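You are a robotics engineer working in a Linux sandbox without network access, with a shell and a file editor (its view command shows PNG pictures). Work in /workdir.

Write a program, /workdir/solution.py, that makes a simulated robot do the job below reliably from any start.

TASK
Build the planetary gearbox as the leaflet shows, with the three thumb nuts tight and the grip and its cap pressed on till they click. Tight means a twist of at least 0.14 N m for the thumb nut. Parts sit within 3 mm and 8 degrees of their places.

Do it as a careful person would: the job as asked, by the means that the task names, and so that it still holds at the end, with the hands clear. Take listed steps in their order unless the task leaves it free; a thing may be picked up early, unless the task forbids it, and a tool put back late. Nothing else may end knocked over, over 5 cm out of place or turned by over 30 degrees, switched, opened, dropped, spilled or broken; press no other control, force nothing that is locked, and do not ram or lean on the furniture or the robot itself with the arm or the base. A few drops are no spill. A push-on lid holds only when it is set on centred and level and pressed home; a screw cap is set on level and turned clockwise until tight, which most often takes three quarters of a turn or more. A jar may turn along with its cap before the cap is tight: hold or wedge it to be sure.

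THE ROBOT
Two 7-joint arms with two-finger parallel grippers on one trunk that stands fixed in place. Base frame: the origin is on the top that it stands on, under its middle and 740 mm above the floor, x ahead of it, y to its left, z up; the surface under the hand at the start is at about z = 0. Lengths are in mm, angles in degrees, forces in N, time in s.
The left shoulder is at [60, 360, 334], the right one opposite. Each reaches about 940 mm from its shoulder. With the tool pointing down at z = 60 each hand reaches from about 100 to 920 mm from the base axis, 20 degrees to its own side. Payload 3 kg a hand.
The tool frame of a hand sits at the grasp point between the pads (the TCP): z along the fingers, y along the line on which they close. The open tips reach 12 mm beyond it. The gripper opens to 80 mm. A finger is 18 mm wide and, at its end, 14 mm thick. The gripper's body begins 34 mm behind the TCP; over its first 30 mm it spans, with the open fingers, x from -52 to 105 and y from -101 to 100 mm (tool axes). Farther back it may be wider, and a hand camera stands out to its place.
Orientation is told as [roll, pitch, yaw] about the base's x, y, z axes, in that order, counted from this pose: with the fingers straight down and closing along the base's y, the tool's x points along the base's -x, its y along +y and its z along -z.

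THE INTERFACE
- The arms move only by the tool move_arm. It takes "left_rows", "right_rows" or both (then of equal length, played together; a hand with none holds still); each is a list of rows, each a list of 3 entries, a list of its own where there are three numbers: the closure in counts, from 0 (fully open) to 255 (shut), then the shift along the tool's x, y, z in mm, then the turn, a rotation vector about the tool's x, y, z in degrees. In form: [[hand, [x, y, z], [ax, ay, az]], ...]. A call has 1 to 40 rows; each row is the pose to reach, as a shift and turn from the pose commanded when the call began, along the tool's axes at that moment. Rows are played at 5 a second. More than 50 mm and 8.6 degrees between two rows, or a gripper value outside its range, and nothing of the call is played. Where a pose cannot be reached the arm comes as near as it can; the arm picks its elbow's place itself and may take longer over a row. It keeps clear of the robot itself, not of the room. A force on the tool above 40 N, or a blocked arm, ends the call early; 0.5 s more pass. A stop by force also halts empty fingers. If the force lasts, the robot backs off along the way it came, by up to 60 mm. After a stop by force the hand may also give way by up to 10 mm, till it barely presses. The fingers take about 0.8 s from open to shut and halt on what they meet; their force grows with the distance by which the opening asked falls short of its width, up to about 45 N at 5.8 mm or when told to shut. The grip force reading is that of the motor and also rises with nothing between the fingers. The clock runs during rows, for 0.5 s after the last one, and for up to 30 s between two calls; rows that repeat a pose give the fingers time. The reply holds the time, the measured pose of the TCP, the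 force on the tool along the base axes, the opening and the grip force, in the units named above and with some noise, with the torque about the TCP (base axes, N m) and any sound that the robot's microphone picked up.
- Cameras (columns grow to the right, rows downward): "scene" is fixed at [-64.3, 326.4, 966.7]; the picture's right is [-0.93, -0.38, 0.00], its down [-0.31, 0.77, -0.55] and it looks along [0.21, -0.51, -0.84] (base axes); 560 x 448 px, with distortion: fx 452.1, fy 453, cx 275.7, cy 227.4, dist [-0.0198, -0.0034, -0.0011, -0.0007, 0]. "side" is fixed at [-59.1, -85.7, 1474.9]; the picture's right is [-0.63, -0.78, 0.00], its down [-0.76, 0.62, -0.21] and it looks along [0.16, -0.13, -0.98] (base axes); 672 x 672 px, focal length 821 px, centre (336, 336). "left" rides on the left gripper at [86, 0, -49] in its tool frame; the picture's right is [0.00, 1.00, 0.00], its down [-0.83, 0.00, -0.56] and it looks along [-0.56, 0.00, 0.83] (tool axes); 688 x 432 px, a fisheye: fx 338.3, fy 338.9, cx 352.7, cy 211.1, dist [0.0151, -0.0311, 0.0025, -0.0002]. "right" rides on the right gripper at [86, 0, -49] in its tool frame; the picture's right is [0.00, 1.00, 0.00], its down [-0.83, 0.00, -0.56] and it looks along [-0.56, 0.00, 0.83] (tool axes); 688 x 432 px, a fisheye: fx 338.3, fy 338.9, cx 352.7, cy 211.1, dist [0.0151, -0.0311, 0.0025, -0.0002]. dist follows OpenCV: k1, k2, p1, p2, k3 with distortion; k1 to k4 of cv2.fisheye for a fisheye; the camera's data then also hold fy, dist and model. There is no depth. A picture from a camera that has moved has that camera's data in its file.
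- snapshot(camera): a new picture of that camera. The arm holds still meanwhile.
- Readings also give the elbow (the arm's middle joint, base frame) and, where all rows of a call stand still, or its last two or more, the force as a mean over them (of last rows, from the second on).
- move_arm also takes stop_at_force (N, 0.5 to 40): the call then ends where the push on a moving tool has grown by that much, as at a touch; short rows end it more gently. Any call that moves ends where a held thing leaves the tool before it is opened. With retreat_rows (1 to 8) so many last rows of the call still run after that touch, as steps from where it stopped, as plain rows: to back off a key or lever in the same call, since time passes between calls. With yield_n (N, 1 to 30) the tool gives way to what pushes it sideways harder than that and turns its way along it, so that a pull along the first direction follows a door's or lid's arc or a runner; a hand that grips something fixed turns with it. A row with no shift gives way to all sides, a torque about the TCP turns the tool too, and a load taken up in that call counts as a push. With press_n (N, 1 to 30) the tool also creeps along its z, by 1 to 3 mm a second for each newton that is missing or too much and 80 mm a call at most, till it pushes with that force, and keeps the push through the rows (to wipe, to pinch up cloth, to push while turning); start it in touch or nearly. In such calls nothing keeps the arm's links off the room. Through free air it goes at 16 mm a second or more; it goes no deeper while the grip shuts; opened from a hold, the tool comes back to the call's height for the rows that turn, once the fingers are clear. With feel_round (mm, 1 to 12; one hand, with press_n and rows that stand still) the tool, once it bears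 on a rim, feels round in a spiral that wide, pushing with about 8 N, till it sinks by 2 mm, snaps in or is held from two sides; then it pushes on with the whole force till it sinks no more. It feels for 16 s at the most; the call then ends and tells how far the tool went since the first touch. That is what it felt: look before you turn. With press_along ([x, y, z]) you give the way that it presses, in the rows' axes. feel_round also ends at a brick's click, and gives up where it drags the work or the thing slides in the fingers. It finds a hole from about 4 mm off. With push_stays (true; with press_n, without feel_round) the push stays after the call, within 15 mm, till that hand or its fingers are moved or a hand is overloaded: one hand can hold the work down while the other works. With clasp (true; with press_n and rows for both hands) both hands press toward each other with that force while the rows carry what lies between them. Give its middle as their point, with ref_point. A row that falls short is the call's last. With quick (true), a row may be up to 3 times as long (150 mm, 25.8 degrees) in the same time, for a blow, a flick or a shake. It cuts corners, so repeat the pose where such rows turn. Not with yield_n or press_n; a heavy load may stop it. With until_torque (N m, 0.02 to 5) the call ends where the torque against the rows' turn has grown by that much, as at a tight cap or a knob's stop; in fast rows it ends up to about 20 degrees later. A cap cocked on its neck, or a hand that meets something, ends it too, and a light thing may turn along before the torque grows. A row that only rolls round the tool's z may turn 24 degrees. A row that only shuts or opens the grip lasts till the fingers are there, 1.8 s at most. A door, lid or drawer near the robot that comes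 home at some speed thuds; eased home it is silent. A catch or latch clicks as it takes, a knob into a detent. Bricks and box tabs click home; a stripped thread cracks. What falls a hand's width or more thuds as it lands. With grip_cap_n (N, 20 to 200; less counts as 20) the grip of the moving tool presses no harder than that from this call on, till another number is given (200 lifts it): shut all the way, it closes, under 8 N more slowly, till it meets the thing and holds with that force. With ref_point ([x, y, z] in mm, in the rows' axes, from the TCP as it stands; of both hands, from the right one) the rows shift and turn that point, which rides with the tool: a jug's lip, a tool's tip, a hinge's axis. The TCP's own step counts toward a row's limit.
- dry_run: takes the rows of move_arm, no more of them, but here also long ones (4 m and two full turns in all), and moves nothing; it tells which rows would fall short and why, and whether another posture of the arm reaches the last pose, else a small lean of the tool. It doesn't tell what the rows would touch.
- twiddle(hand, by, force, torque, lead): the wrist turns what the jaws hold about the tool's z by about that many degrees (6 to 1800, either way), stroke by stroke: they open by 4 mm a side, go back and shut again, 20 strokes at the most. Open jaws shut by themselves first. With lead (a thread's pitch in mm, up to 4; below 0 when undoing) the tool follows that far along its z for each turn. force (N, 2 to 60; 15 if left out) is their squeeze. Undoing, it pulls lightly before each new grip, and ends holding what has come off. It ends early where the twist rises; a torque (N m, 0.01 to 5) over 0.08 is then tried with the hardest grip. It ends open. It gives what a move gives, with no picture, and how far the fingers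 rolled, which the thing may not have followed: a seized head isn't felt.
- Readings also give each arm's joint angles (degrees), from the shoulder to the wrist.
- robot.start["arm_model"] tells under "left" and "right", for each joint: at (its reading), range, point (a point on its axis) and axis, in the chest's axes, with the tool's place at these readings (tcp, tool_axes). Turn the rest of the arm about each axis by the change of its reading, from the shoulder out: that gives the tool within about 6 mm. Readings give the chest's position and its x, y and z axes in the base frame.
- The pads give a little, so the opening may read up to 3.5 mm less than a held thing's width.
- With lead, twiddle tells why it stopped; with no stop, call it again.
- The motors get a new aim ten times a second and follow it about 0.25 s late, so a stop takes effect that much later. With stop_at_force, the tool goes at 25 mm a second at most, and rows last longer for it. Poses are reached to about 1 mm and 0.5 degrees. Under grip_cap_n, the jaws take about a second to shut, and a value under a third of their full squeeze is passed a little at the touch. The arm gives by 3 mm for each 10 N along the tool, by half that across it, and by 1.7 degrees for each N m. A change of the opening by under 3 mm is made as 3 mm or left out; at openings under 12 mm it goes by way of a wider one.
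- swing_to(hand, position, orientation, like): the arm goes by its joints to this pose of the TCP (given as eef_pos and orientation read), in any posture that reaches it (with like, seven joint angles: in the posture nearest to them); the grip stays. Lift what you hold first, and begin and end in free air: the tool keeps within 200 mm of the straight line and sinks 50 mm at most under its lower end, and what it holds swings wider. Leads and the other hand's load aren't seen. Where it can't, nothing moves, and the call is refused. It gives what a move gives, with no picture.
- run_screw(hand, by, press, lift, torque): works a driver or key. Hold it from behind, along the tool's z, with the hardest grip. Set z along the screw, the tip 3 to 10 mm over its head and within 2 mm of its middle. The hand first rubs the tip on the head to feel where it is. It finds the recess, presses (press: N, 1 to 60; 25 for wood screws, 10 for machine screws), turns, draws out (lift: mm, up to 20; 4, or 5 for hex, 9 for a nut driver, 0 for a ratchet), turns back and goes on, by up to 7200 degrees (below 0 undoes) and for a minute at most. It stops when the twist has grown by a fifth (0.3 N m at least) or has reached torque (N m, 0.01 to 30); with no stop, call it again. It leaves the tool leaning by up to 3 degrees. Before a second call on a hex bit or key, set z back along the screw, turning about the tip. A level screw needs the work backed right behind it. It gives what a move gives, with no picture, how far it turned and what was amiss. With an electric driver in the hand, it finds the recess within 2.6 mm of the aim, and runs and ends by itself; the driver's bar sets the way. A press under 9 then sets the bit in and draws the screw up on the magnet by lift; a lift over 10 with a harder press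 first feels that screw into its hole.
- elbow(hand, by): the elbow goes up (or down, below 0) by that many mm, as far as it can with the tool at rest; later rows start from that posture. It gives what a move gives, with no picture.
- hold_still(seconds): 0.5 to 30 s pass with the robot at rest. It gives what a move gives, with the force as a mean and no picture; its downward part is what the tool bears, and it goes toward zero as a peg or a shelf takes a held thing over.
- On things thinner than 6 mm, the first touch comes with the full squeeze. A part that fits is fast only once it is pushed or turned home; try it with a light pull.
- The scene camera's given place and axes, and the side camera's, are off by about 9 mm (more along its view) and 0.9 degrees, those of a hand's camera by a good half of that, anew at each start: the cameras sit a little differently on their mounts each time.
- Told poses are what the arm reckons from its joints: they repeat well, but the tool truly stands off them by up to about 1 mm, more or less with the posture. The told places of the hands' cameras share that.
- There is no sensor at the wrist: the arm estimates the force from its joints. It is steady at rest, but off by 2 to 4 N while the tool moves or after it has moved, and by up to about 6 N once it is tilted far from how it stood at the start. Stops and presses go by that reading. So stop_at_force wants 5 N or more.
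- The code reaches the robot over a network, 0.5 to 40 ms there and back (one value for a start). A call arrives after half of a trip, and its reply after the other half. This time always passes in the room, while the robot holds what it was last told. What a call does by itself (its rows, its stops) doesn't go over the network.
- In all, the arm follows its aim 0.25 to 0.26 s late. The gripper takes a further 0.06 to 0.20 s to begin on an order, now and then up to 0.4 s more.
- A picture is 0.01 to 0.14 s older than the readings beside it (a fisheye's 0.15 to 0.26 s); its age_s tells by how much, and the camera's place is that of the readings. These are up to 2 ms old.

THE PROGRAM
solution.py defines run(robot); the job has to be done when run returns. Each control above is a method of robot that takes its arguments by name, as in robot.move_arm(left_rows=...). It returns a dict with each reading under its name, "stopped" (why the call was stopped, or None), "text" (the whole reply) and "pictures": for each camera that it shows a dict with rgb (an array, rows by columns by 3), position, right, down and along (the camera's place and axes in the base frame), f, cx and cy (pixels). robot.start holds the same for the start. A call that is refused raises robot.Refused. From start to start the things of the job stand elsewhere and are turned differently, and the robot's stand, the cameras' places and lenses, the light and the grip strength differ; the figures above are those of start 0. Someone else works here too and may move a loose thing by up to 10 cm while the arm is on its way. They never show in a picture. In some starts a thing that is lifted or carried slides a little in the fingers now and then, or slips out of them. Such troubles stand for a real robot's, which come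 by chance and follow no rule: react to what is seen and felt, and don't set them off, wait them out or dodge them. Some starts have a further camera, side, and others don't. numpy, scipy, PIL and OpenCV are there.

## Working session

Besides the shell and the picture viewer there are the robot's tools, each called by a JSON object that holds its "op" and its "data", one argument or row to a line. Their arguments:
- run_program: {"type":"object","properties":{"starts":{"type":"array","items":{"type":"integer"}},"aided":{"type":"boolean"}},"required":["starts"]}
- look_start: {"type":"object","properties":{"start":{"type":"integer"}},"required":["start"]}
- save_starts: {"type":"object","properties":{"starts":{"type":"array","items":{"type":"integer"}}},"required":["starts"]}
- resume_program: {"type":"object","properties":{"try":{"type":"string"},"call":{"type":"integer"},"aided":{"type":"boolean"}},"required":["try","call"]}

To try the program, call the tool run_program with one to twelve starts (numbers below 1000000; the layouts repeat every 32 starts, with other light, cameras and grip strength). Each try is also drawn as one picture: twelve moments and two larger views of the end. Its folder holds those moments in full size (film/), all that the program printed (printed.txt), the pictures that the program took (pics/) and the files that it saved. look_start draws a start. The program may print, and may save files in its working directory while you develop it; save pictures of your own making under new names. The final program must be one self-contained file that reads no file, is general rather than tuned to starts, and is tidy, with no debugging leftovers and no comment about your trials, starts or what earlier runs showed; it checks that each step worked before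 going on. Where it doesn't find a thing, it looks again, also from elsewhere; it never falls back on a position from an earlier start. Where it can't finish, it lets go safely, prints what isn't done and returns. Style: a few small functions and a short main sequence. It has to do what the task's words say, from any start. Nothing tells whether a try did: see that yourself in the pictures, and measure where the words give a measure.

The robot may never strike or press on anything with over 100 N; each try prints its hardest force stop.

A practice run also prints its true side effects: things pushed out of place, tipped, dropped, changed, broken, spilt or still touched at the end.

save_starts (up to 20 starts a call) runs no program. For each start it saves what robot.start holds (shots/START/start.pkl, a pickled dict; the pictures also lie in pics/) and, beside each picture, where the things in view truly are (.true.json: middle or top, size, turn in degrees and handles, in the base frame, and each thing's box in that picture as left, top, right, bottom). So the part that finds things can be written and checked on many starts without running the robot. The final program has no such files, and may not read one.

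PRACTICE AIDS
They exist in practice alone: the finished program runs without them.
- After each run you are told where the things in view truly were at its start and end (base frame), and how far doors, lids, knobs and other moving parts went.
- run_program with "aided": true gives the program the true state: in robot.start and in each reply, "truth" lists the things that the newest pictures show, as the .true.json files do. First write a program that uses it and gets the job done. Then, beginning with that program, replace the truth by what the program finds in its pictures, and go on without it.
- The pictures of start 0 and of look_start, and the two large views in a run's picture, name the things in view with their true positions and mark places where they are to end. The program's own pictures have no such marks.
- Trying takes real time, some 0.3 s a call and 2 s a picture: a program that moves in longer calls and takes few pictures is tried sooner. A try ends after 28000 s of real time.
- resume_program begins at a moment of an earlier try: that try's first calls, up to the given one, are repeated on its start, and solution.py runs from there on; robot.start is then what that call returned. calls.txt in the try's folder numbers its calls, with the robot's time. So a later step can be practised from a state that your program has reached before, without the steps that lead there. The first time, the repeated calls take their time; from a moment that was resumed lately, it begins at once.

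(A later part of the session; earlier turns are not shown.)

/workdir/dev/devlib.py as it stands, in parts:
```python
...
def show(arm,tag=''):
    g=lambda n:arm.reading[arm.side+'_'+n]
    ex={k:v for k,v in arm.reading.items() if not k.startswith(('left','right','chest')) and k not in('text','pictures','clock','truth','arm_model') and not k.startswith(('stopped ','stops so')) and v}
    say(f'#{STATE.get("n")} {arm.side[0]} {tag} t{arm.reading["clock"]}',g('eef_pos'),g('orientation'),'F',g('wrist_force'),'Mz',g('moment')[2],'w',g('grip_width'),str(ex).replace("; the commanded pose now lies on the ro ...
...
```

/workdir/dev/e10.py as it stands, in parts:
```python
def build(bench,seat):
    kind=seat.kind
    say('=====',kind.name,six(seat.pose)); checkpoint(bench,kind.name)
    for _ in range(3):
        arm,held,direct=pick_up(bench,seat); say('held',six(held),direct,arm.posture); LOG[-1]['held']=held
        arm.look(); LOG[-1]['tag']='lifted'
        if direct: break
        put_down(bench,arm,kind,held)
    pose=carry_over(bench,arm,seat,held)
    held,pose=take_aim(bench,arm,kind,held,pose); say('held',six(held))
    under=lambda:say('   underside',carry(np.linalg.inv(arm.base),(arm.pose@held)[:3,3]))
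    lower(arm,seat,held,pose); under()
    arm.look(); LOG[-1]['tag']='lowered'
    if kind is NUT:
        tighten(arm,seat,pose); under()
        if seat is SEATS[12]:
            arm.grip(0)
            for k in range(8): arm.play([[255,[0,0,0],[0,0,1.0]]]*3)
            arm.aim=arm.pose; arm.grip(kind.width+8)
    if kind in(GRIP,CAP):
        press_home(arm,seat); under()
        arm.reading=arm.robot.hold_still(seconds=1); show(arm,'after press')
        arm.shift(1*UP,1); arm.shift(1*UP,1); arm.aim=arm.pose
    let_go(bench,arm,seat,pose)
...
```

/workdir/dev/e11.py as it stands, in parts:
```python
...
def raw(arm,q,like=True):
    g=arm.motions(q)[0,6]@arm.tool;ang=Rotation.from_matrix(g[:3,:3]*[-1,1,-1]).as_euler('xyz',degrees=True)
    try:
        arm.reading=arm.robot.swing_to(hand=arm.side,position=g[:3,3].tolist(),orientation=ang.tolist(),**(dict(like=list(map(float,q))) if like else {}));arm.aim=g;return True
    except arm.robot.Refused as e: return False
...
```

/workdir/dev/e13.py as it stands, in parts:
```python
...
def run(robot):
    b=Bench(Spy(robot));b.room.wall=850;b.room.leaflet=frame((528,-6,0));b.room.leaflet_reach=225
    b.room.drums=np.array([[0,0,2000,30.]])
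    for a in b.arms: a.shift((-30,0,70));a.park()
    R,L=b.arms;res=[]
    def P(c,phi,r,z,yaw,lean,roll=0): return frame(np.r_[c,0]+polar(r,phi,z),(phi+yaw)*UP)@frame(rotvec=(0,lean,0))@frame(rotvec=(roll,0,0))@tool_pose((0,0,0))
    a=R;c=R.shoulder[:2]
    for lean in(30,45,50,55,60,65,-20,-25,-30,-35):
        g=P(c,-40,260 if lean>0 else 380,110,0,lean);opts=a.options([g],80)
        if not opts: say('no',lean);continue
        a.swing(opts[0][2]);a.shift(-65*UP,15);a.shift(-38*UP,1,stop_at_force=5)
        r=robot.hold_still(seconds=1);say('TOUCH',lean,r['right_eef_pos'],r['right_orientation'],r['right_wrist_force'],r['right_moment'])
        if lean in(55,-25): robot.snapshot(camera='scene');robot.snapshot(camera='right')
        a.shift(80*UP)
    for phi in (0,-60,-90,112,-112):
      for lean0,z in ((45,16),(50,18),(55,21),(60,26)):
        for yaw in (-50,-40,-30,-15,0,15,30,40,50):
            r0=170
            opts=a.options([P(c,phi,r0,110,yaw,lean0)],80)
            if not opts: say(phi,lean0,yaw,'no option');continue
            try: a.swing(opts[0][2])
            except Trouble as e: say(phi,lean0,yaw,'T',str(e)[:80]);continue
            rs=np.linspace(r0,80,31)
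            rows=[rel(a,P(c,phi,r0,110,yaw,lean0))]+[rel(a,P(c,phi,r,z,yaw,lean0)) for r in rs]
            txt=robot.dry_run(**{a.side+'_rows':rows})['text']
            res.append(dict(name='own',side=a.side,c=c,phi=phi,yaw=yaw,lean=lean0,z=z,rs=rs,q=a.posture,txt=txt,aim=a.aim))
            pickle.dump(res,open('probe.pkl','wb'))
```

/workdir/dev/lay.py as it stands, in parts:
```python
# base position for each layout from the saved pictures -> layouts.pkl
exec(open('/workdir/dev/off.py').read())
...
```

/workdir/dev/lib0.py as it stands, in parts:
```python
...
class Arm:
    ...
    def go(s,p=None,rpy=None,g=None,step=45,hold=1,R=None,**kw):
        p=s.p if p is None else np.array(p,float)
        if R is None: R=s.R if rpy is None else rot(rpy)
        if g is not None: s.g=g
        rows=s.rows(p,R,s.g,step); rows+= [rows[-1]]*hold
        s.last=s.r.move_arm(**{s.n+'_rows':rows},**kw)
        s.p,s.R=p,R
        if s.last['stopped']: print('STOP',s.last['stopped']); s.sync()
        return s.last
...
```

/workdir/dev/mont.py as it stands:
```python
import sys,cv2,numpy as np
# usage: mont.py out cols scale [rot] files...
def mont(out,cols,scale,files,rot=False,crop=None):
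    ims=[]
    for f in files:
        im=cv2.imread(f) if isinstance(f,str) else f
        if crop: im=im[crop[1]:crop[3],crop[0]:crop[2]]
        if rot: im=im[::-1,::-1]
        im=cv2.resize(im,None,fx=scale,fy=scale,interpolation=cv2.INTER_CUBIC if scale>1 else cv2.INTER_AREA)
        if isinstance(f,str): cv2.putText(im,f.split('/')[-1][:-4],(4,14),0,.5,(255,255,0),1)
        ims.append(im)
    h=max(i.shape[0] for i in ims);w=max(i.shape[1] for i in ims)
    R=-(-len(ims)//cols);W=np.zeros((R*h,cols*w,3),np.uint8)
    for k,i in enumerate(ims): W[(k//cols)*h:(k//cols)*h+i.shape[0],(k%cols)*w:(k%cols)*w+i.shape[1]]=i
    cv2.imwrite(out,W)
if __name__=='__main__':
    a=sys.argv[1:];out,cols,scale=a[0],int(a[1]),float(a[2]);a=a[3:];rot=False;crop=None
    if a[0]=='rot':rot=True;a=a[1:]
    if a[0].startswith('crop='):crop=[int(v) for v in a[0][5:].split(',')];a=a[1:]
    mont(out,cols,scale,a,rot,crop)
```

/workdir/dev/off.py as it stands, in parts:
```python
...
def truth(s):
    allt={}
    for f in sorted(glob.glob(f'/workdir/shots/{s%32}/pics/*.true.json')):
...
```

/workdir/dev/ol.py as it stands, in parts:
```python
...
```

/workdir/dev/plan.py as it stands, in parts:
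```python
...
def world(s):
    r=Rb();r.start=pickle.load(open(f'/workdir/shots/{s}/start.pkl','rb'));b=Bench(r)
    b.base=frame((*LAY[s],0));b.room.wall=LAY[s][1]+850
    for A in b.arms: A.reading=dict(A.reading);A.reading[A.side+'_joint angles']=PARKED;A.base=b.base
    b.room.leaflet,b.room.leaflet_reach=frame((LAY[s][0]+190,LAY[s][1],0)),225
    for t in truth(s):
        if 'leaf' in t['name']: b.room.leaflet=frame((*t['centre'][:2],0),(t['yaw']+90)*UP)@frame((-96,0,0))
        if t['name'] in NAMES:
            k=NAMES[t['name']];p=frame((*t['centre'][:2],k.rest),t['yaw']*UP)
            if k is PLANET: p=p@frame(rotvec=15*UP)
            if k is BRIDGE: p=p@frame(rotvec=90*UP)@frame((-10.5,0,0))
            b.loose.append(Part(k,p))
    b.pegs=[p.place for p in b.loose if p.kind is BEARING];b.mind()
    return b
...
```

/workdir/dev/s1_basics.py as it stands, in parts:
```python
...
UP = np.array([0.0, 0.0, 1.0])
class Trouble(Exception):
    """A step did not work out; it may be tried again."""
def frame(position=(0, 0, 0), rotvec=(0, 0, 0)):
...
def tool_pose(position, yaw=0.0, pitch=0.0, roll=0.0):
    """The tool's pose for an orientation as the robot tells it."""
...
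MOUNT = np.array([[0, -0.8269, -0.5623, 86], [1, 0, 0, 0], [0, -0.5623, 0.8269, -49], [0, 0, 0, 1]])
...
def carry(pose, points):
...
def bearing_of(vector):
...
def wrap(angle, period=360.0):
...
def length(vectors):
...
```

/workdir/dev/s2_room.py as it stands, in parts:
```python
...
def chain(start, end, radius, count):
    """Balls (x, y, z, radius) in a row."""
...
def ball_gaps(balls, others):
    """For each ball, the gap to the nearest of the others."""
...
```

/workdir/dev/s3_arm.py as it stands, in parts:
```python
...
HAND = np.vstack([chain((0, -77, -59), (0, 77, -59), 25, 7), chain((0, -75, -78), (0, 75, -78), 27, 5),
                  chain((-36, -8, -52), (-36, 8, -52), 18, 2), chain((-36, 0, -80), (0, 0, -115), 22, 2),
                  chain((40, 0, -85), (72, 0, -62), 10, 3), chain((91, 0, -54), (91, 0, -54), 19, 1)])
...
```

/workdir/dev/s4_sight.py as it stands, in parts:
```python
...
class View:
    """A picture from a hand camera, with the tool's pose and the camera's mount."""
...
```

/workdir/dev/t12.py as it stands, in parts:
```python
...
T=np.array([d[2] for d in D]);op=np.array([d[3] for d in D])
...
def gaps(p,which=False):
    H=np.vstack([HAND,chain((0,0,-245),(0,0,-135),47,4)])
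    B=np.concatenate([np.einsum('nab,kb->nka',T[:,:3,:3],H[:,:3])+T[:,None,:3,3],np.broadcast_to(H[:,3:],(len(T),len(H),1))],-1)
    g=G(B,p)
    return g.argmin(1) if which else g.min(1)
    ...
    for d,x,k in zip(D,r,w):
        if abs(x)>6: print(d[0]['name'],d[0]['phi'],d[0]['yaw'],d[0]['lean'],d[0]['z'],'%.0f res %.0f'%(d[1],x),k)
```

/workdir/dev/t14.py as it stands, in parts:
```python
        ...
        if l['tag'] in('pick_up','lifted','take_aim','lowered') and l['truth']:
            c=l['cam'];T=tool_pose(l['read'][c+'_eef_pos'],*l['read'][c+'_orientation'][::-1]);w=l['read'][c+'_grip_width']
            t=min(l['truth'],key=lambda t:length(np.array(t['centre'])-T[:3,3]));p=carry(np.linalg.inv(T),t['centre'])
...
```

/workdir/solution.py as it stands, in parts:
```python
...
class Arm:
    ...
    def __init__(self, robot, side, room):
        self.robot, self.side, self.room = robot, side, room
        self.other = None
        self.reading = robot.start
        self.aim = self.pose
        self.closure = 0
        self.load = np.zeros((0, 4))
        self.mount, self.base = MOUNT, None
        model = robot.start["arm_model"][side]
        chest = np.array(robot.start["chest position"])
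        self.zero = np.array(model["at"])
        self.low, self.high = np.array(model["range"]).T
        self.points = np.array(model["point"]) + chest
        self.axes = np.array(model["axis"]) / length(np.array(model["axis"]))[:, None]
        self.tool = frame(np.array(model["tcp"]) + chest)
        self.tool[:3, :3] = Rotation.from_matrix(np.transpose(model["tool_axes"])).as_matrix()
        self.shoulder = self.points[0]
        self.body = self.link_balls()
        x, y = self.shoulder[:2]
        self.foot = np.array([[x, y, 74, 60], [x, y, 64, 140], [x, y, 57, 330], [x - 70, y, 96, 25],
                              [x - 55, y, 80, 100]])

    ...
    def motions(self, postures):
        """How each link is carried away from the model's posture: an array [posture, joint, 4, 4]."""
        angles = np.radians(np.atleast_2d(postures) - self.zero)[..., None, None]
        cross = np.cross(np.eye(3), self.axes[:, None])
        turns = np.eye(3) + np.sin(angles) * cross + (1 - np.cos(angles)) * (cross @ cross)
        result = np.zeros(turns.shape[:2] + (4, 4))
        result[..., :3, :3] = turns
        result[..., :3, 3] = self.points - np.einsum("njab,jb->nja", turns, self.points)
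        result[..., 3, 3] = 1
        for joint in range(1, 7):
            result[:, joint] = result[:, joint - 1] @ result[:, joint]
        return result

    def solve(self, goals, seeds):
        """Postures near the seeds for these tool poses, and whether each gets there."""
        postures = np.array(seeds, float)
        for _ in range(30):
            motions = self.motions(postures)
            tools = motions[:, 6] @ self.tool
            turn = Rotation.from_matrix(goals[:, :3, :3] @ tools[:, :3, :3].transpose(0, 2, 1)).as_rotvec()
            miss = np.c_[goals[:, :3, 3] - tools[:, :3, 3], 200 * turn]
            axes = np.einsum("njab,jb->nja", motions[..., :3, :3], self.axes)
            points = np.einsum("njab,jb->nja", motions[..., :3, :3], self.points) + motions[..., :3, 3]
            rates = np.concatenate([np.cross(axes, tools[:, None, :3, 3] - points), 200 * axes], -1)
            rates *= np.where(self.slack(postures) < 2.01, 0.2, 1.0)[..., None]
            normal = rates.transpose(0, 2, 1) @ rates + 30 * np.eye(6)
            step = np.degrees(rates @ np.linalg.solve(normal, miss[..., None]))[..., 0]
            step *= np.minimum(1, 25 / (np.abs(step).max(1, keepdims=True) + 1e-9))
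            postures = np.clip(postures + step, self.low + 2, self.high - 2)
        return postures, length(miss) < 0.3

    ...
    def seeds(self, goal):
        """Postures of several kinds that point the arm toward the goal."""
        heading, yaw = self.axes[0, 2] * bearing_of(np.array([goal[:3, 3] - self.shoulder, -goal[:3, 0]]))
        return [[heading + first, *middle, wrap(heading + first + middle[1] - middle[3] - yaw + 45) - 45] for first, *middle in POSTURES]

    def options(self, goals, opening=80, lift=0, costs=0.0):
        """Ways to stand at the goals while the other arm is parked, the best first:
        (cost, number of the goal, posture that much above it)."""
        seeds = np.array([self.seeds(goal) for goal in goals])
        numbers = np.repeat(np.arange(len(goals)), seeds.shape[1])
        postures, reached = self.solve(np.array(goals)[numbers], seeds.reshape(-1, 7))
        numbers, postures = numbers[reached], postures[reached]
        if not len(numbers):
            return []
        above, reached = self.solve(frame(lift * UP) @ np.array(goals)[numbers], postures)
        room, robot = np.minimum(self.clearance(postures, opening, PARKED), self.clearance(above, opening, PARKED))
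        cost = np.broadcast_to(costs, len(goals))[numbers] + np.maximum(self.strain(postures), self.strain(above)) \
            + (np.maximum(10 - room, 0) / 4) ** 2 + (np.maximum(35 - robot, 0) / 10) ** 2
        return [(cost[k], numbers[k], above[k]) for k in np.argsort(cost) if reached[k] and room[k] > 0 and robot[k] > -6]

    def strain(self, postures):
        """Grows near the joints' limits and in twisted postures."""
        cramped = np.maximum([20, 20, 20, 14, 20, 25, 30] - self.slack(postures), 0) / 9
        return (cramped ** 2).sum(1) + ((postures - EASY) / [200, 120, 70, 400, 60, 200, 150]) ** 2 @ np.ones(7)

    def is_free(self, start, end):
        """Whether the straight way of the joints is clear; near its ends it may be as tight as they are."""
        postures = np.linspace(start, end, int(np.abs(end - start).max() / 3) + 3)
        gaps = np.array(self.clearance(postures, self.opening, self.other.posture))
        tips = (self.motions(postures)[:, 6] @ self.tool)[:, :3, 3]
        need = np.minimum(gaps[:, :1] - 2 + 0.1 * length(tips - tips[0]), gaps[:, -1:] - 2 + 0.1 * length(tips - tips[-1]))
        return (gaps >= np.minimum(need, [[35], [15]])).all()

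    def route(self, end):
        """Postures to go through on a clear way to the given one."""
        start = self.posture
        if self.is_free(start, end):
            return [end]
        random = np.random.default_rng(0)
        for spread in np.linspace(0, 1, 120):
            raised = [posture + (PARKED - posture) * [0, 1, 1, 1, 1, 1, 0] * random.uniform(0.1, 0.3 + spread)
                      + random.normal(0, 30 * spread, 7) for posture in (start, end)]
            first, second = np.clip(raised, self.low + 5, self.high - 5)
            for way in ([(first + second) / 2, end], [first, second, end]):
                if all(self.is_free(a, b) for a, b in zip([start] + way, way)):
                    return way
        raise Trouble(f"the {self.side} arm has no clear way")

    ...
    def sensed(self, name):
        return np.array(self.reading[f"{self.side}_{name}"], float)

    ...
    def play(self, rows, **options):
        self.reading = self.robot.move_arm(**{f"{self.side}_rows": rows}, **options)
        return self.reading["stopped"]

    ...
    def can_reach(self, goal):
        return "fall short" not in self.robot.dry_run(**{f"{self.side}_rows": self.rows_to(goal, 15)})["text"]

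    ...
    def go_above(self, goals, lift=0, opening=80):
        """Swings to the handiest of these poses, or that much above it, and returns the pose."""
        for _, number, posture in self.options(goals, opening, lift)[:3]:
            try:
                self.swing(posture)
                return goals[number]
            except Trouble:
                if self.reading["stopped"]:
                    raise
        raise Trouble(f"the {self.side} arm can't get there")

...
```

```bash
cd /workdir/runs; cat 014_start*/out.txt 013_start23/out.txt | grep 'fit let_go' | sed -E 's/.*fit let_go (.*) at .*yaw (\S+) .*moved (\[[^]]*\]).*share (.*)/\1 \3 \4/' | python3 -c "
import sys,re,collections,numpy as np
D=collections.defaultdict(list)
for l in sys.stdin:
    n=l[:l.index('[')];v=[float(x) for x in re.findall(r'-?\d+\.?\d*',l[l.index('['):])];D[n].append((v[2],v[3]))
for n,v in D.items(): print(n,' '.join('%.1f/%.2f'%x for x in v))
"; echo; cat 014_start*/out.txt | grep -A1 'fit take_aim' | grep 'take_aim base' | sed -E 's/.*moved (\[[^]]*\]).*share (.*)/\1 \2/' | python3 -c "
import sys,re,numpy as np
v=np.array([[float(x) for x in re.findall(r'-?\d+\.?\d*',l)] for l in sys.stdin]);print(len(v),np.percentile(np.hypot(v[:,0],v[:,1]),[50,90,100]),np.percentile(v[:,3],[0,10,50]))"; cat 014_start*/out.txt | grep 'underside' | awk '{printf "%s ", $0}' | sed 's/   underside//g' | cut -c1-1800; echo; grep -A17 '^leaflet' 014_start64/out.txt; python3 - <<'E'
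exec(open("/workdir/dev/ol.py").read())
print([(t['name'],t['centre'][:2]) for t in truth(0) if t['name'] in('thumb nut','centre cap')])
E
```

```text
bearing  -0.8/0.99 -1.6/0.85 -0.7/0.85 -1.6/0.85 -0.7/0.98 -1.4/0.83 0.5/0.81 -0.5/0.85 -0.1/0.99 -1.9/0.84 -1.7/0.78 0.2/0.84 0.1/1.00 -1.4/0.84 0.2/0.85 -1.4/0.85 -1.3/1.00 -1.4/0.85 -0.5/0.84 -0.8/0.83 -0.9/0.99 -1.3/0.86 -0.2/0.84 -1.0/0.85 -1.1/1.00 -1.3/0.83 0.0/0.79 -0.7/0.83
sun gear  0.3/0.98 0.4/0.89 0.3/0.89 0.5/0.86 1.3/0.88 0.5/0.94
planet gear  0.2/0.73 0.3/0.76 0.0/0.73 0.3/0.73 0.7/0.72 0.1/0.84 -0.2/0.65 0.7/0.61 0.9/0.77 0.8/0.76 0.7/0.84 -0.0/0.87
ring gear  -0.8/0.56 0.2/0.74
bridge  0.7/0.91 -0.9/0.91

50 [0.41860009 0.97924791 1.15121675] [0.64 0.76 0.92]
 [ 0.1   0.54 17.95]  [42.19 -0.04 21.25]  [-20.8   36.42  21.26]  [-21.15 -36.82  21.68]  [ 0.23  0.4  13.69]  [42.36  0.58 13.65]  [ 0.11 -0.19 17.93]  [42.47  0.07 21.32]  [-20.88  36.95  20.66]  [-21.35 -35.4   21.36]  [ 0.53  0.22 13.34]  [43.4   0.43 13.31]  [-20.04  37.11  13.56]  [ 0.28 -0.24 19.24]  [42.63  0.2  21.02]  [-20.68  37.78  21.5 ]  [-20.63 -36.16  22.04]  [ 0.71  0.37 13.33]  [43.06  0.21 13.55]  [-20.7   37.1   13.42]  [-21.34 -37.05  13.75]  [ 0.58 -0.39 12.19]  [ 0.96 -0.01 20.59]  [-0.34 -0.37 17.71]  [42.31 -0.39 21.64]  [-21.28  36.26  21.27]  [-21.4  -36.66  21.91]  [-0.04  0.21 13.56]  [42.49 -0.71 13.48]  [ 0.32 -0.45 17.74]  [42.79  0.44 21.38]  [-20.91  36.18  21.18]  [-21.26 -36.82  20.84]  [ 0.24 -0.77 13.58]  [42.88 -0.28 13.33]  [-20.95  36.78  13.04]  [-0.25  0.13 17.87]  [42.34 -0.06 21.11]  [-21.44  36.23  20.85]  [-20.75 -36.3   20.93]  [ 0.06  0.84 13.29]  [42.37  0.35 13.67]  [-21.34  35.53  13.57]  [-20.78 -36.66  13.29]  [ 0.47  0.14 11.96]  [ 1.22  0.04 20.89]  [ 0.15  0.1  20.21]  [42.11 -0.38 21.07]  [-20.94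  36.85  21.28]  [-20.76 -36.2   20.61] 

leaflet [546.43 -90.47   0.     0.     0.    -1.  ]
thumb nut [ 103.48 -109.25    0.  ] 0.88 370
bridge [ 645.92 -800.03    0.  ] 0.63 707
planet gear [ 466.86 -115.87    0.  ] 0.94 354
cap [ 483.15 -221.99    0.  ] 1.00 343
grip [ 444.14 -579.26    0.  ] 1.00 340
sun gear [ 431.52 -441.45    0.  ] 0.95 359
planet gear [ 127.22 -559.18    0.  ] 0.75 352
bearing [ 318.6  -433.65   15.  ] 0.91 323
bearing [ 338.91 -404.72   15.  ] 0.87 339
bearing [ 297.86 -463.24   15.  ] 0.95 311
bearing [ 277.14 -492.09   15.  ] 0.96 304
ring gear [283.74 -41.36   0.  ] 0.94 301
planet gear [ 156.98 -186.02    0.  ] 0.96 307
thumb nut [140.52   6.03   0.  ] 0.84 315
bridge [470.42  63.43   0.  ] 0.94 374
thumb nut [210.82 236.31   0.  ] 0.88 399
===== bearing [ 0.   0.  14.5  0.   0.   0. ]Traceback (most recent call last):
  File "<stdin>", line 1, in <module>
  File "<string>", line 4, in <module>
ModuleNotFoundError: No module named 'mont'
```

```bash
cd /workdir/dev; cat > t13.py <<'E'
src=open('/workdir/dev/t12.py').read();exec(src[:src.index('def box')])
def hand(p):
    H=HAND.copy();H=np.vstack([H,chain((0,0,-245),(0,0,-135),47,4)])
    return H
def gaps(p,which=False):
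    H=hand(p);H=np.vstack([H,chain((p[11],-p[12],p[13]),(p[11],p[12],p[13]),p[14],7)])
    B=np.concatenate([np.einsum('nab,kb->nka',T[:,:3,:3],H[:,:3])+T[:,None,:3,3],np.broadcast_to(H[:,3:],(len(T),len(H),1))],-1)
    g=ball_gaps(B,np.vstack([chain(p[:3],p[3:6],p[6],5),chain((p[7],p[8],p[9]),(0,0,300),p[10],4)]))
    return g.argmin(1) if which else g.min(1)
keep=np.array([not(d[0]['name']=='own' and d[0]['z']==60) and d[0]['lean']<60 and not(d[0]['lean']*np.cos(np.radians(d[0]['yaw']))<-1) and abs(d[0]['lean'])!=45 or d[0]['z']==16 for d in D])
for p0 in([5,6,71,-100,-20,20,100,0,0,170,70,0,77,-59,20],[5,6,71,-100,0,20,96,0,0,130,80,10,77,-59,25],[5,6,61,-100,0,20,96,0,0,150,80,20,60,-70,25]):
  f=least_squares(lambda p:np.r_[gaps(p)[keep],(p-p0)/20],p0,loss='soft_l1',f_scale=2);r=gaps(f.x);print(f.x,keep.sum(),np.percentile(r[keep],[0,5,25,50,75,95,100]))
w=gaps(f.x,True)
for d,x,k,kp in zip(D,r,w,keep):
    if abs(x)>5 and kp: print(d[0]['name'],d[0]['phi'],d[0]['yaw'],d[0]['lean'],d[0]['z'],'%.0f res %.0f'%(d[1],x),k,end=' | ')
E
python3 t13.py | head -70
```

```text
273
[  5.4   5.1  69.1 -77.4 -10.5   4.1 100.7   0.    0.  170.   70.    0.   77.  -59.   20. ] 162 [-8.3 -5.5 -2.3  0.   2.3  9.1 32.7]
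[  7.9   6.4  80.1 -65.7   5.   37.7  95.1  -0.5  -9.8 132.   71.5  -2.6  68.9 -42.5  32.3] 162 [-7.8 -4.8 -1.6  0.1  1.4  4.5 28.3]
[  7.1   6.7  74.9 -77.1 -13.7   5.2  97.1   6.1  -2.1 165.   86.4  30.1  45.  -32.1   7.4] 162 [-7.8 -4.8 -1.5  0.1  1.4  4.8 34.5]
other 45 0 25 15 175 res -7 19 | other 45 30 0 60 194 res 5 19 | other 45 60 0 60 194 res 9 6 | other 45 120 0 60 194 res 9 6 | other 45 180 0 15 155 res -8 14 | other 45 240 0 60 191 res 7 0 | other 45 270 0 60 208 res 7 0 | other 45 300 0 60 191 res 6 0 | other 45 330 0 60 194 res 5 19 | own 0 180 0 15 155 res -5 14 | own 0 0 25 15 171 res -8 19 | own 0 210 -25 15 170 res 34 12 | own 0 0 45 16 135 res -5 19 | own -112 50 45 16 126 res -6 30 | 
```

```bash
cd /workdir/dev; mkdir -p old; cp s[1-6]*.py old/; cat > s2_room.py <<'E'
# ---------------------------------------------------------------- what the arms must keep clear of

def chain(start, end, radius, count):
    """Balls (x, y, z, radius) in a row."""
    return np.c_[np.linspace(start, end, count), np.full(count, radius)]


def placed(balls, poses):
    """The balls as each of the poses carries them: an array [pose, ball, 4]."""
    centres = balls[:, :3] @ poses[:, :3, :3].transpose(0, 2, 1) + poses[:, None, :3, 3]
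    return np.concatenate([centres, np.broadcast_to(balls[:, 3:], centres.shape[:2] + (1,))], -1)


def ball_gaps(balls, others):
    """For each ball, the gap to the nearest of the others."""
    squares = (balls[..., :3] ** 2).sum(-1)[..., None] + (others[:, :3] ** 2).sum(-1) \
        - 2 * balls[..., :3] @ others[:, :3].T
    return (np.sqrt(np.maximum(squares, 0)) - others[:, 3]).min(-1) - balls[..., 3]


def drum_gaps(balls, drums):
    """For each ball, the gap to the nearest of some upright drums (x, y, radius, height)."""
    beside = length(balls[..., None, :2] - drums[:, :2]) - drums[:, 2]
    above = balls[..., None, 2] - drums[:, 3]
    outside = np.hypot(np.maximum(beside, 0), np.maximum(above, 0))
    return (outside + np.minimum(np.maximum(beside, above), 0)).min(-1) - balls[..., 3]


def box_gaps(balls, low, high):
    beyond = np.maximum(low - balls[..., :3], balls[..., :3] - high)
    return length(np.maximum(beyond, 0)) + np.minimum(beyond.max(-1), 0) - balls[..., 3]


MAST = chain((0, 0, 70), (-170, 0, 1000), 26, 36)
MAST_PLATE = np.array([[-95, -26, 103], [78, 26, 115]])
MAST_FOOT = [(-3, 0, 51, 53), (-3, 0, 40, 100)]
LEAFLET_SLOPE = np.array([-0.9, 0.0, 0.436])
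LEAFLET_HEIGHT, LEAFLET_WIDTH = 265, 420
BACK_WALL, CLUTTER_FROM, CLUTTER_HEIGHT = 790, 620, 75

# Gaps are told in threes: to the furniture, to what stands on the table, and to the zones that the robot keeps out of.
LEAST_GAPS, AMPLE_GAPS, TRAVEL_GAPS = np.array([[0, 0, -5], [20, 9, 25], [35, 18, 18]])[..., None]


class Room:
    """The walls, the clutter along the table's far edge, the leaflet, the robot's fixed parts and what lies about."""

    def __init__(self, shoulders):
        self.wall = 650.0
        self.leaflet, self.leaflet_reach = frame((430, 0, 0)), 600.0
        self.drums = np.zeros((1, 4))
        self.feet, self.zones = np.array(MAST_FOOT), MAST
        for x, y, _ in shoulders:
            inward = y - 6 * np.sign(y)
            self.feet = np.vstack([self.feet, (x, y, 74, 60), (x, y, 64, 140), (x - 70, y, 96, 25), (x - 55, y, 80, 100)])
            self.zones = np.vstack([self.zones, chain((x + 8, inward, 80), (x - 66, inward, 38), 95, 4),
                                    chain((x, y, 132), (x, y, 300), 72, 5)])

    def leaflet_gaps(self, points):
        depth, aside, height = np.moveaxis(carry(np.linalg.inv(self.leaflet), points), -1, 0)
        return np.maximum.reduce([LEAFLET_SLOPE[0] * depth + LEAFLET_SLOPE[2] * height,
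                                  height - LEAFLET_HEIGHT, abs(aside) - self.leaflet_reach])

    def furniture_gaps(self, balls):
        x, y, z, radius = np.moveaxis(balls, -1, 0)
        clutter = np.maximum(CLUTTER_FROM - x, z - CLUTTER_HEIGHT)
        return np.minimum.reduce([BACK_WALL - x, self.wall - y, self.leaflet_gaps(balls[..., :3]), clutter]) - radius

    def table_gaps(self, balls):
        return np.minimum.reduce([3 * (balls[..., 2] - balls[..., 3]), box_gaps(balls, *MAST_PLATE),
                                  drum_gaps(balls, np.vstack([self.drums, self.feet]))])


E
cat > s3_arm.py <<'E'
# ---------------------------------------------------------------- one arm

HAND = np.vstack([chain((0, -77, -59), (0, 77, -59), 25, 7), chain((0, -75, -78), (0, 75, -78), 27, 5),
                  chain((-36, -8, -54), (-36, 8, -54), 18, 2), chain((-36, 0, -80), (0, 0, -115), 22, 2),
                  chain((40, 0, -85), (72, 0, -62), 10, 3), (91, 0, -54, 19), chain((0, 0, -245), (0, 0, -135), 47, 4)])
HAND_ZONE = np.vstack([HAND, chain((0, -69, -42), (0, 69, -42), 32, 7)])  # the hand as the robot itself reckons it
NO_LOAD = np.zeros((0, 4))
PARKED = np.array([0, -25, 0, 95, 0, 110, 0], float)
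EASY = np.array([0, 10, 0, 130, 0, 40, 0], float)
POSTURES = [(swivel, 15 + 0.4 * abs(swivel), -swivel, 130, 0, 45) for swivel in (0, 25, -25, 55, -55, 85, -85)] \
    + [(10, 20, 0, 158, 148, 0), (-10, 20, 0, 158, -148, 0)]  # these two turn the wrist over, to reach near the arm's foot
LIFT = 70


def fingers(opening):
    pads = [chain((x, side * (opening / 2 + 7), 5), (x, side * (opening / 2 + 7), -8), 7, 2)
            for x in (-3, 3) for side in (-1, 1)]
    knees = [chain((0, side * (opening / 2 + 13), -19), (0, side * (opening / 2 + 17), -29), 11, 2) for side in (-1, 1)]
    return np.vstack(pads + knees)


class Kinematics:
    """The joints of one arm, and balls round its links."""

    def __init__(self, start, side):
        model, chest = start["arm_model"][side], np.array(start["chest position"])
        self.zero = np.array(model["at"])
        self.low, self.high = np.array(model["range"]).T
        self.points = point = np.array(model["point"]) + chest
        self.axes = axis = np.array(model["axis"]) / length(np.array(model["axis"]))[:, None]
        self.tool = frame(np.array(model["tcp"]) + chest)
        self.tool[:3, :3] = Rotation.from_matrix(np.transpose(model["tool_axes"])).as_matrix()
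        self.shoulder = point[0]
        forearm = axis[4] * np.sign(axis[4] @ (point[3] - point[4]))
        self.body = {0: chain(point[0] - 68 * axis[1], point[0] + 68 * axis[1], 60, 3),
                     1: chain(0.6 * point[0] + 0.4 * point[2], 0.15 * point[0] + 0.85 * point[2], 58, 3),
                     2: chain(point[3] - 55 * axis[3], point[3] + 55 * axis[3], 57, 3),
                     4: np.vstack([chain(point[4] + 300 * forearm, point[4] + 200 * forearm, 57, 3),
                                   chain(point[4] + 140 * forearm + 60 * axis[5], point[4] + 75 * axis[5], 48, 4),
                                   (*point[4], 50)])}

    def motions(self, postures):
        """How each link is carried away from the model's posture: an array [posture, joint, 4, 4]."""
        angles = np.radians(np.atleast_2d(postures) - self.zero)[..., None, None]
        cross = np.cross(np.eye(3), self.axes[:, None])
        turns = np.eye(3) + np.sin(angles) * cross + (1 - np.cos(angles)) * (cross @ cross)
        result = np.zeros(turns.shape[:2] + (4, 4))
        result[..., :3, :3] = turns
        result[..., :3, 3] = self.points - np.einsum("njab,jb->nja", turns, self.points)
        result[..., 3, 3] = 1
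        for joint in range(1, 7):
            result[:, joint] = result[:, joint - 1] @ result[:, joint]
        return result

    def tools(self, postures):
        return self.motions(postures)[:, 6] @ self.tool

    def links(self, postures):
        """Three balls each round the shoulder, upper arm and elbow, then those of the forearm: [posture, ball, 4]."""
        motions = self.motions(postures)
        return np.concatenate([placed(balls, motions[:, joint]) for joint, balls in self.body.items()], 1)

    def slack(self, postures):
        return np.minimum(postures - self.low, self.high - postures)

    def strain(self, postures):
        """Grows near the joints' limits and in twisted postures."""
        cramped = np.maximum([20, 20, 20, 14, 20, 25, 30] - self.slack(postures), 0) / 9
        return (cramped ** 2).sum(1) + (((postures - EASY) / [200, 120, 70, 400, 60, 200, 150]) ** 2).sum(1)

    def seeds(self, goal):
        """Postures of several kinds that point the arm toward the goal."""
        heading, yaw = self.axes[0, 2] * bearing_of(np.array([goal[:3, 3] - self.shoulder, -goal[:3, 0]]))
        return [[heading + first, *middle, wrap(heading + first + middle[1] - middle[3] - yaw + 45) - 45]
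                for first, *middle in POSTURES]

    def solve(self, goals, seeds):
        """Postures near the seeds for these tool poses, and whether each gets there."""
        postures = np.array(seeds, float)
        for _ in range(30):
            motions = self.motions(postures)
            tools = motions[:, 6] @ self.tool
            turn = Rotation.from_matrix(goals[:, :3, :3] @ tools[:, :3, :3].transpose(0, 2, 1)).as_rotvec()
            miss = np.c_[goals[:, :3, 3] - tools[:, :3, 3], 200 * turn]
            axes = np.einsum("njab,jb->nja", motions[..., :3, :3], self.axes)
            points = np.einsum("njab,jb->nja", motions[..., :3, :3], self.points) + motions[..., :3, 3]
            rates = np.concatenate([np.cross(axes, tools[:, None, :3, 3] - points), 200 * axes], -1)
            rates *= np.where(self.slack(postures) < 2.01, 0.2, 1.0)[..., None]
            normal = rates.transpose(0, 2, 1) @ rates + 30 * np.eye(6)
            step = np.degrees(rates @ np.linalg.solve(normal, miss[..., None]))[..., 0]
            step *= np.minimum(1, 25 / (np.abs(step).max(1, keepdims=True) + 1e-9))
            postures = np.clip(postures + step, self.low + 2, self.high - 2)
        return postures, length(miss) < 0.3


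class Arm(Kinematics):
    """Plans and makes the moves of one arm."""

    def __init__(self, robot, side, room):
        super().__init__(robot.start, side)
        self.robot, self.side, self.room = robot, side, room
        self.other = None
        self.reading = robot.start
        self.aim, self.closure = self.pose, 0      # what was last commanded
        self.held = None                           # the part in the fingers, placed in the tool's frame
        self.mount, self.base = MOUNT, None        # the camera on the hand, and the base as this arm reckons it
        self.shunned, self.sounds = [], ""         # postures that did not work out, and what was heard
        self.random = np.random.default_rng(0)

    # ---- readings

    def sensed(self, name):
        return np.array(self.reading[f"{self.side}_{name}"], float)

    @property
    def posture(self):
        return self.sensed("joint angles")

    @property
    def opening(self):
        return float(self.sensed("grip_width"))

    @property
    def pose(self):
        return tool_pose(self.sensed("eef_pos"), *self.sensed("orientation")[::-1])

    @property
    def is_parked(self):
        return np.abs(self.posture - PARKED).max() < 10

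    # ---- planning

    def hand_gaps(self, tools, opening, load=NO_LOAD):
        """The hand's three least gaps at each of these poses."""
        balls = placed(np.vstack([HAND, fingers(opening), load]), tools)
        return np.array([self.room.furniture_gaps(balls).min(1), self.room.table_gaps(balls).min(1),
                         ball_gaps(placed(HAND_ZONE, tools), self.room.zones).min(1)])

    def gaps(self, postures, opening, other_posture=PARKED, load=NO_LOAD):
        """The whole arm's three least gaps in each of these postures."""
        tools, links = self.tools(postures), self.links(postures)
        balls = np.concatenate([links, placed(HAND, tools)], 1)
        other = np.vstack([self.other.links(other_posture)[0], placed(HAND, self.other.tools(other_posture))[0]])
        own = length(balls[:, 14:, None, :3] - links[:, None, :6, :3]) - balls[:, 14:, None, 3] - links[:, None, :6, 3]
        robot = [ball_gaps(balls, other).min(1) - 14, ball_gaps(links[:, 6:], self.room.zones).min(1), own.min((1, 2))]
        return np.minimum(self.hand_gaps(tools, opening, load), [
            self.room.furniture_gaps(links).min(1), self.room.table_gaps(links[:, 6:]).min(1), np.min(robot, 0)])

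    def options(self, goals, opening=80, lift=0, costs=0.0):
        """Ways to stand at the goals while the other arm is parked, the best first:
        (cost, number of the goal, posture that much above it)."""
        goals, costs = np.array(goals), np.broadcast_to(costs, len(goals))
        numbers = np.flatnonzero((self.hand_gaps(goals, opening) > LEAST_GAPS).all(0))
        if not len(numbers):
            return []
        seeds = np.concatenate([self.seeds(goal) for goal in goals[numbers]])
        numbers = np.repeat(numbers, len(POSTURES))
        postures, reached = self.solve(goals[numbers], seeds)
        if not reached.any():
            return []
        numbers, postures = numbers[reached], postures[reached]
        above, fine = self.solve(frame(lift * UP) @ goals[numbers], postures)
        gaps = np.min([self.gaps(postures + share * (above - postures), opening) for share in (0, 0.5, 1)], 0)
        fine &= (gaps > LEAST_GAPS).all(0)
        for shunned in self.shunned:
            fine &= np.abs(above - shunned).max(1) > 8
        cost = costs[numbers] + np.maximum(self.strain(postures), self.strain(above)) \
            + 7 * (np.maximum(1 - gaps / AMPLE_GAPS, 0) ** 2).sum(0) + length(above - self.posture) / 300
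        return [(cost[k], numbers[k], above[k]) for k in np.argsort(cost) if fine[k]]

    def is_free(self, start, end):
        """Whether the straight way of the joints is clear; near its ends it may be as tight as they are."""
        postures = np.linspace(start, end, int(np.abs(end - start).max() / 3) + 3)
        gaps = self.gaps(postures, self.opening, self.other.posture, self.held.balls() if self.held else NO_LOAD)
        tips = self.tools(postures)[:, :3, 3]
        need = np.minimum(*(gaps[:, [k]] - 2 + 0.1 * length(tips - tips[k]) for k in (0, -1)))
        return (gaps >= np.minimum(need, TRAVEL_GAPS)).all()

    def route(self, end):
        """Postures to go through on a clear way to the given one."""
        start = self.posture
        if self.is_free(start, end):
            return [end]
        for spread in np.linspace(0, 1, 200):
            raised = [posture + (PARKED - posture) * [0, 1, 1, 1, 1, 1, 0] * self.random.uniform(0.03, 0.1 + spread)
                      + self.random.normal(0, 30 * spread, 7) for posture in (start, end)]
            first, second = np.clip(raised, self.low + 5, self.high - 5)
            for way in ([(first + second) / 2, end], [first, second, end]):
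                if all(self.is_free(a, b) for a, b in zip([start] + way, way)):
                    return way
        raise Trouble(f"the {self.side} arm has no clear way")

    # ---- moves

    def call(self, control, **arguments):
        """Runs one of the robot's controls; returns why it stopped early, if it did."""
        self.reading = getattr(self.robot, control)(**arguments)
        self.sounds += self.reading.get("heard") or ""
        return self.reading["stopped"]

    def rows(self, poses):
        changes = np.linalg.inv(self.aim) @ np.array(poses)
        turns = Rotation.from_matrix(changes[:, :3, :3]).as_rotvec(degrees=True)
        rows = [[self.closure, change[:3, 3].tolist(), turn.tolist()] for change, turn in zip(changes, turns)]
        return {f"{self.side}_rows": rows}

    def poses_to(self, goal, step):
        change = np.linalg.inv(self.aim) @ goal
        shift, turn = change[:3, 3], Rotation.from_matrix(change[:3, :3]).as_rotvec(degrees=True)
        count = int(min(max(length(shift) / step, length(turn) / 8), 39)) + 1
        return [self.aim @ frame(share * shift, share * turn) for share in np.arange(1, count + 1) / count]

    def follow(self, poses, **options):
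        stopped = self.call("move_arm", **self.rows(poses), **options)
        self.aim = self.pose if stopped else poses[-1]
        return stopped

    def check_arrival(self):
        """Raises Trouble if the last move was stopped or fell short."""
        if self.reading["stopped"] or np.abs((self.pose - self.aim) * [60, 60, 60, 1]).max() > 4:
            self.aim = self.pose
            raise Trouble(self.reading["stopped"] or f"the {self.side} arm fell short")

    def go(self, goal, step=40.0, **options):
        """Goes straight to a pose, in rows of that length."""
        self.follow(self.poses_to(goal, step), **options)
        self.check_arrival()

    def rise(self, height):
        self.go(frame(height * UP) @ self.aim)

    def feel(self, goal, step, force):
        """Goes toward a pose till it meets something; returns whether it did."""
        stopped = self.follow(self.poses_to(goal, step), stop_at_force=force)
        if self.held and not self.held.kind.fills(self.opening):
            raise Trouble(f"the {self.held.kind.name} has left the fingers")
        return bool(stopped)

    def can_reach(self, goal):
        return "fall short" not in self.robot.dry_run(**self.rows(self.poses_to(goal, 15)))["text"]

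    def hop(self, posture):
        """Goes to a near posture by the joints or, where the robot refuses that, by rows along the same way."""
        goal = self.tools(posture)[0]
        angles = Rotation.from_matrix(goal[:3, :3] * [-1, 1, -1]).as_euler("xyz", degrees=True)
        try:
            self.call("swing_to", hand=self.side, position=goal[:3, 3].tolist(), orientation=angles.tolist(),
                      like=posture.tolist())
            self.aim = goal
        except self.robot.Refused:
            poses = self.tools(np.linspace(self.posture, posture, 41)[1:])
            if "fall short" in self.robot.dry_run(**self.rows(poses))["text"]:
                raise Trouble(f"the {self.side} arm can't take that way") from None
            self.follow(poses)
        self.check_arrival()

    def swing(self, end):
        """Goes to a posture through free air, with the other arm parked."""
        if not self.other.is_parked and end is not PARKED:
            self.other.swing(PARKED)
        for stop in self.route(end):
            start = self.posture
            for posture in np.linspace(start, stop, int(np.abs(stop - start).max() / 70) + 2)[1:]:
                self.hop(posture)

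    def try_above(self, goal, posture):
        """Swings to a posture above a goal; tells whether it got there and could go on down."""
        try:
            self.swing(posture)
            if self.can_reach(goal):
                return True
        except Trouble:
            if self.reading["stopped"]:
                raise
        self.shunned.append(posture)
        return False

    def go_above(self, goals, opening=80, lift=0, costs=0.0):
        """Swings to the handiest of these poses, or that much above it, and returns its number."""
        for _ in range(6):
            for _, number, posture in self.options(goals, opening, lift, costs)[:1]:
                if self.try_above(goals[number], posture):
                    return number
        raise Trouble(f"the {self.side} arm can't get there")

    def grip(self, opening):
        self.closure = int(round(255 * (1 - opening / 80)))
        self.follow([self.aim] * 3)

    def look(self):
        self.call("hold_still", seconds=0.5)
        picture = self.robot.snapshot(camera=self.side)["pictures"][self.side]
        return View(picture, self.pose, self.mount, self.opening)


E
grep -n "heard" /workdir/runs/013_start23/out.txt | cut -c1-250 | head; grep -n "twidd" /workdir/runs/013_start23/out.txt | cut -c1-420 | head -4; cat /workdir/runs/01[24]*/out.txt | grep -o "'heard': [^}]*" | sort | uniq -c
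```

```text
150:#457 r move_ press_n=30 t868.7 [340.6, 1.6, 75.9] [-0.1, 0.0, 120.3] F [-2.4, -5.9, 31.1] Mz 0.05 w 45.4 {'heard': 'snap'}
183:#488 l move_ press_n=20 t904.3 [341.1, -1.1, 90.3] [0.0, -0.3, -60.2] F [1.0, 0.1, 20.5] Mz 0.0 w 20.9 {'heard': 'snap', 'stops so far': '1, the hardest at 43 N'}
29:#357 r twidd by=1800 lead=1.25 torque=0.2 t453.5 [382.2, 1.2, 65.3] [-0.8, 0.5, -90.4] F [1.7, -1.0, 0.4] Mz 0.11 w 37.9 {'fingers rolled': 900.0, 'strokes': 6}
34:#360 r twidd by=1800 lead=1.25 torque=0.2 t516.4 [382.1, 1.3, 62.0] [-0.1, 0.8, -91.2] F [2.8, 0.4, -0.4] Mz 0.05 w 37.9 {'fingers rolled': 900.0, 'strokes': 6}
67:#388 r twidd by=1800 lead=1.25 torque=0.2 t607.9 [319.0, 37.0, 66.3] [0.5, 0.3, -80.5] F [1.4, 0.1, -1.3] Mz -0.01 w 38.4 {'fingers rolled': 1100.0, 'strokes': 7}
72:#391 r twidd by=1800 lead=1.25 torque=0.2 t670.5 [318.9, 37.2, 62.7] [0.2, 0.1, -81.4] F [1.7, 0.4, -0.4] Mz 0.05 w 38.4 {'fingers rolled': 900.0, 'strokes': 6}
      1 'heard': 'thud'
```

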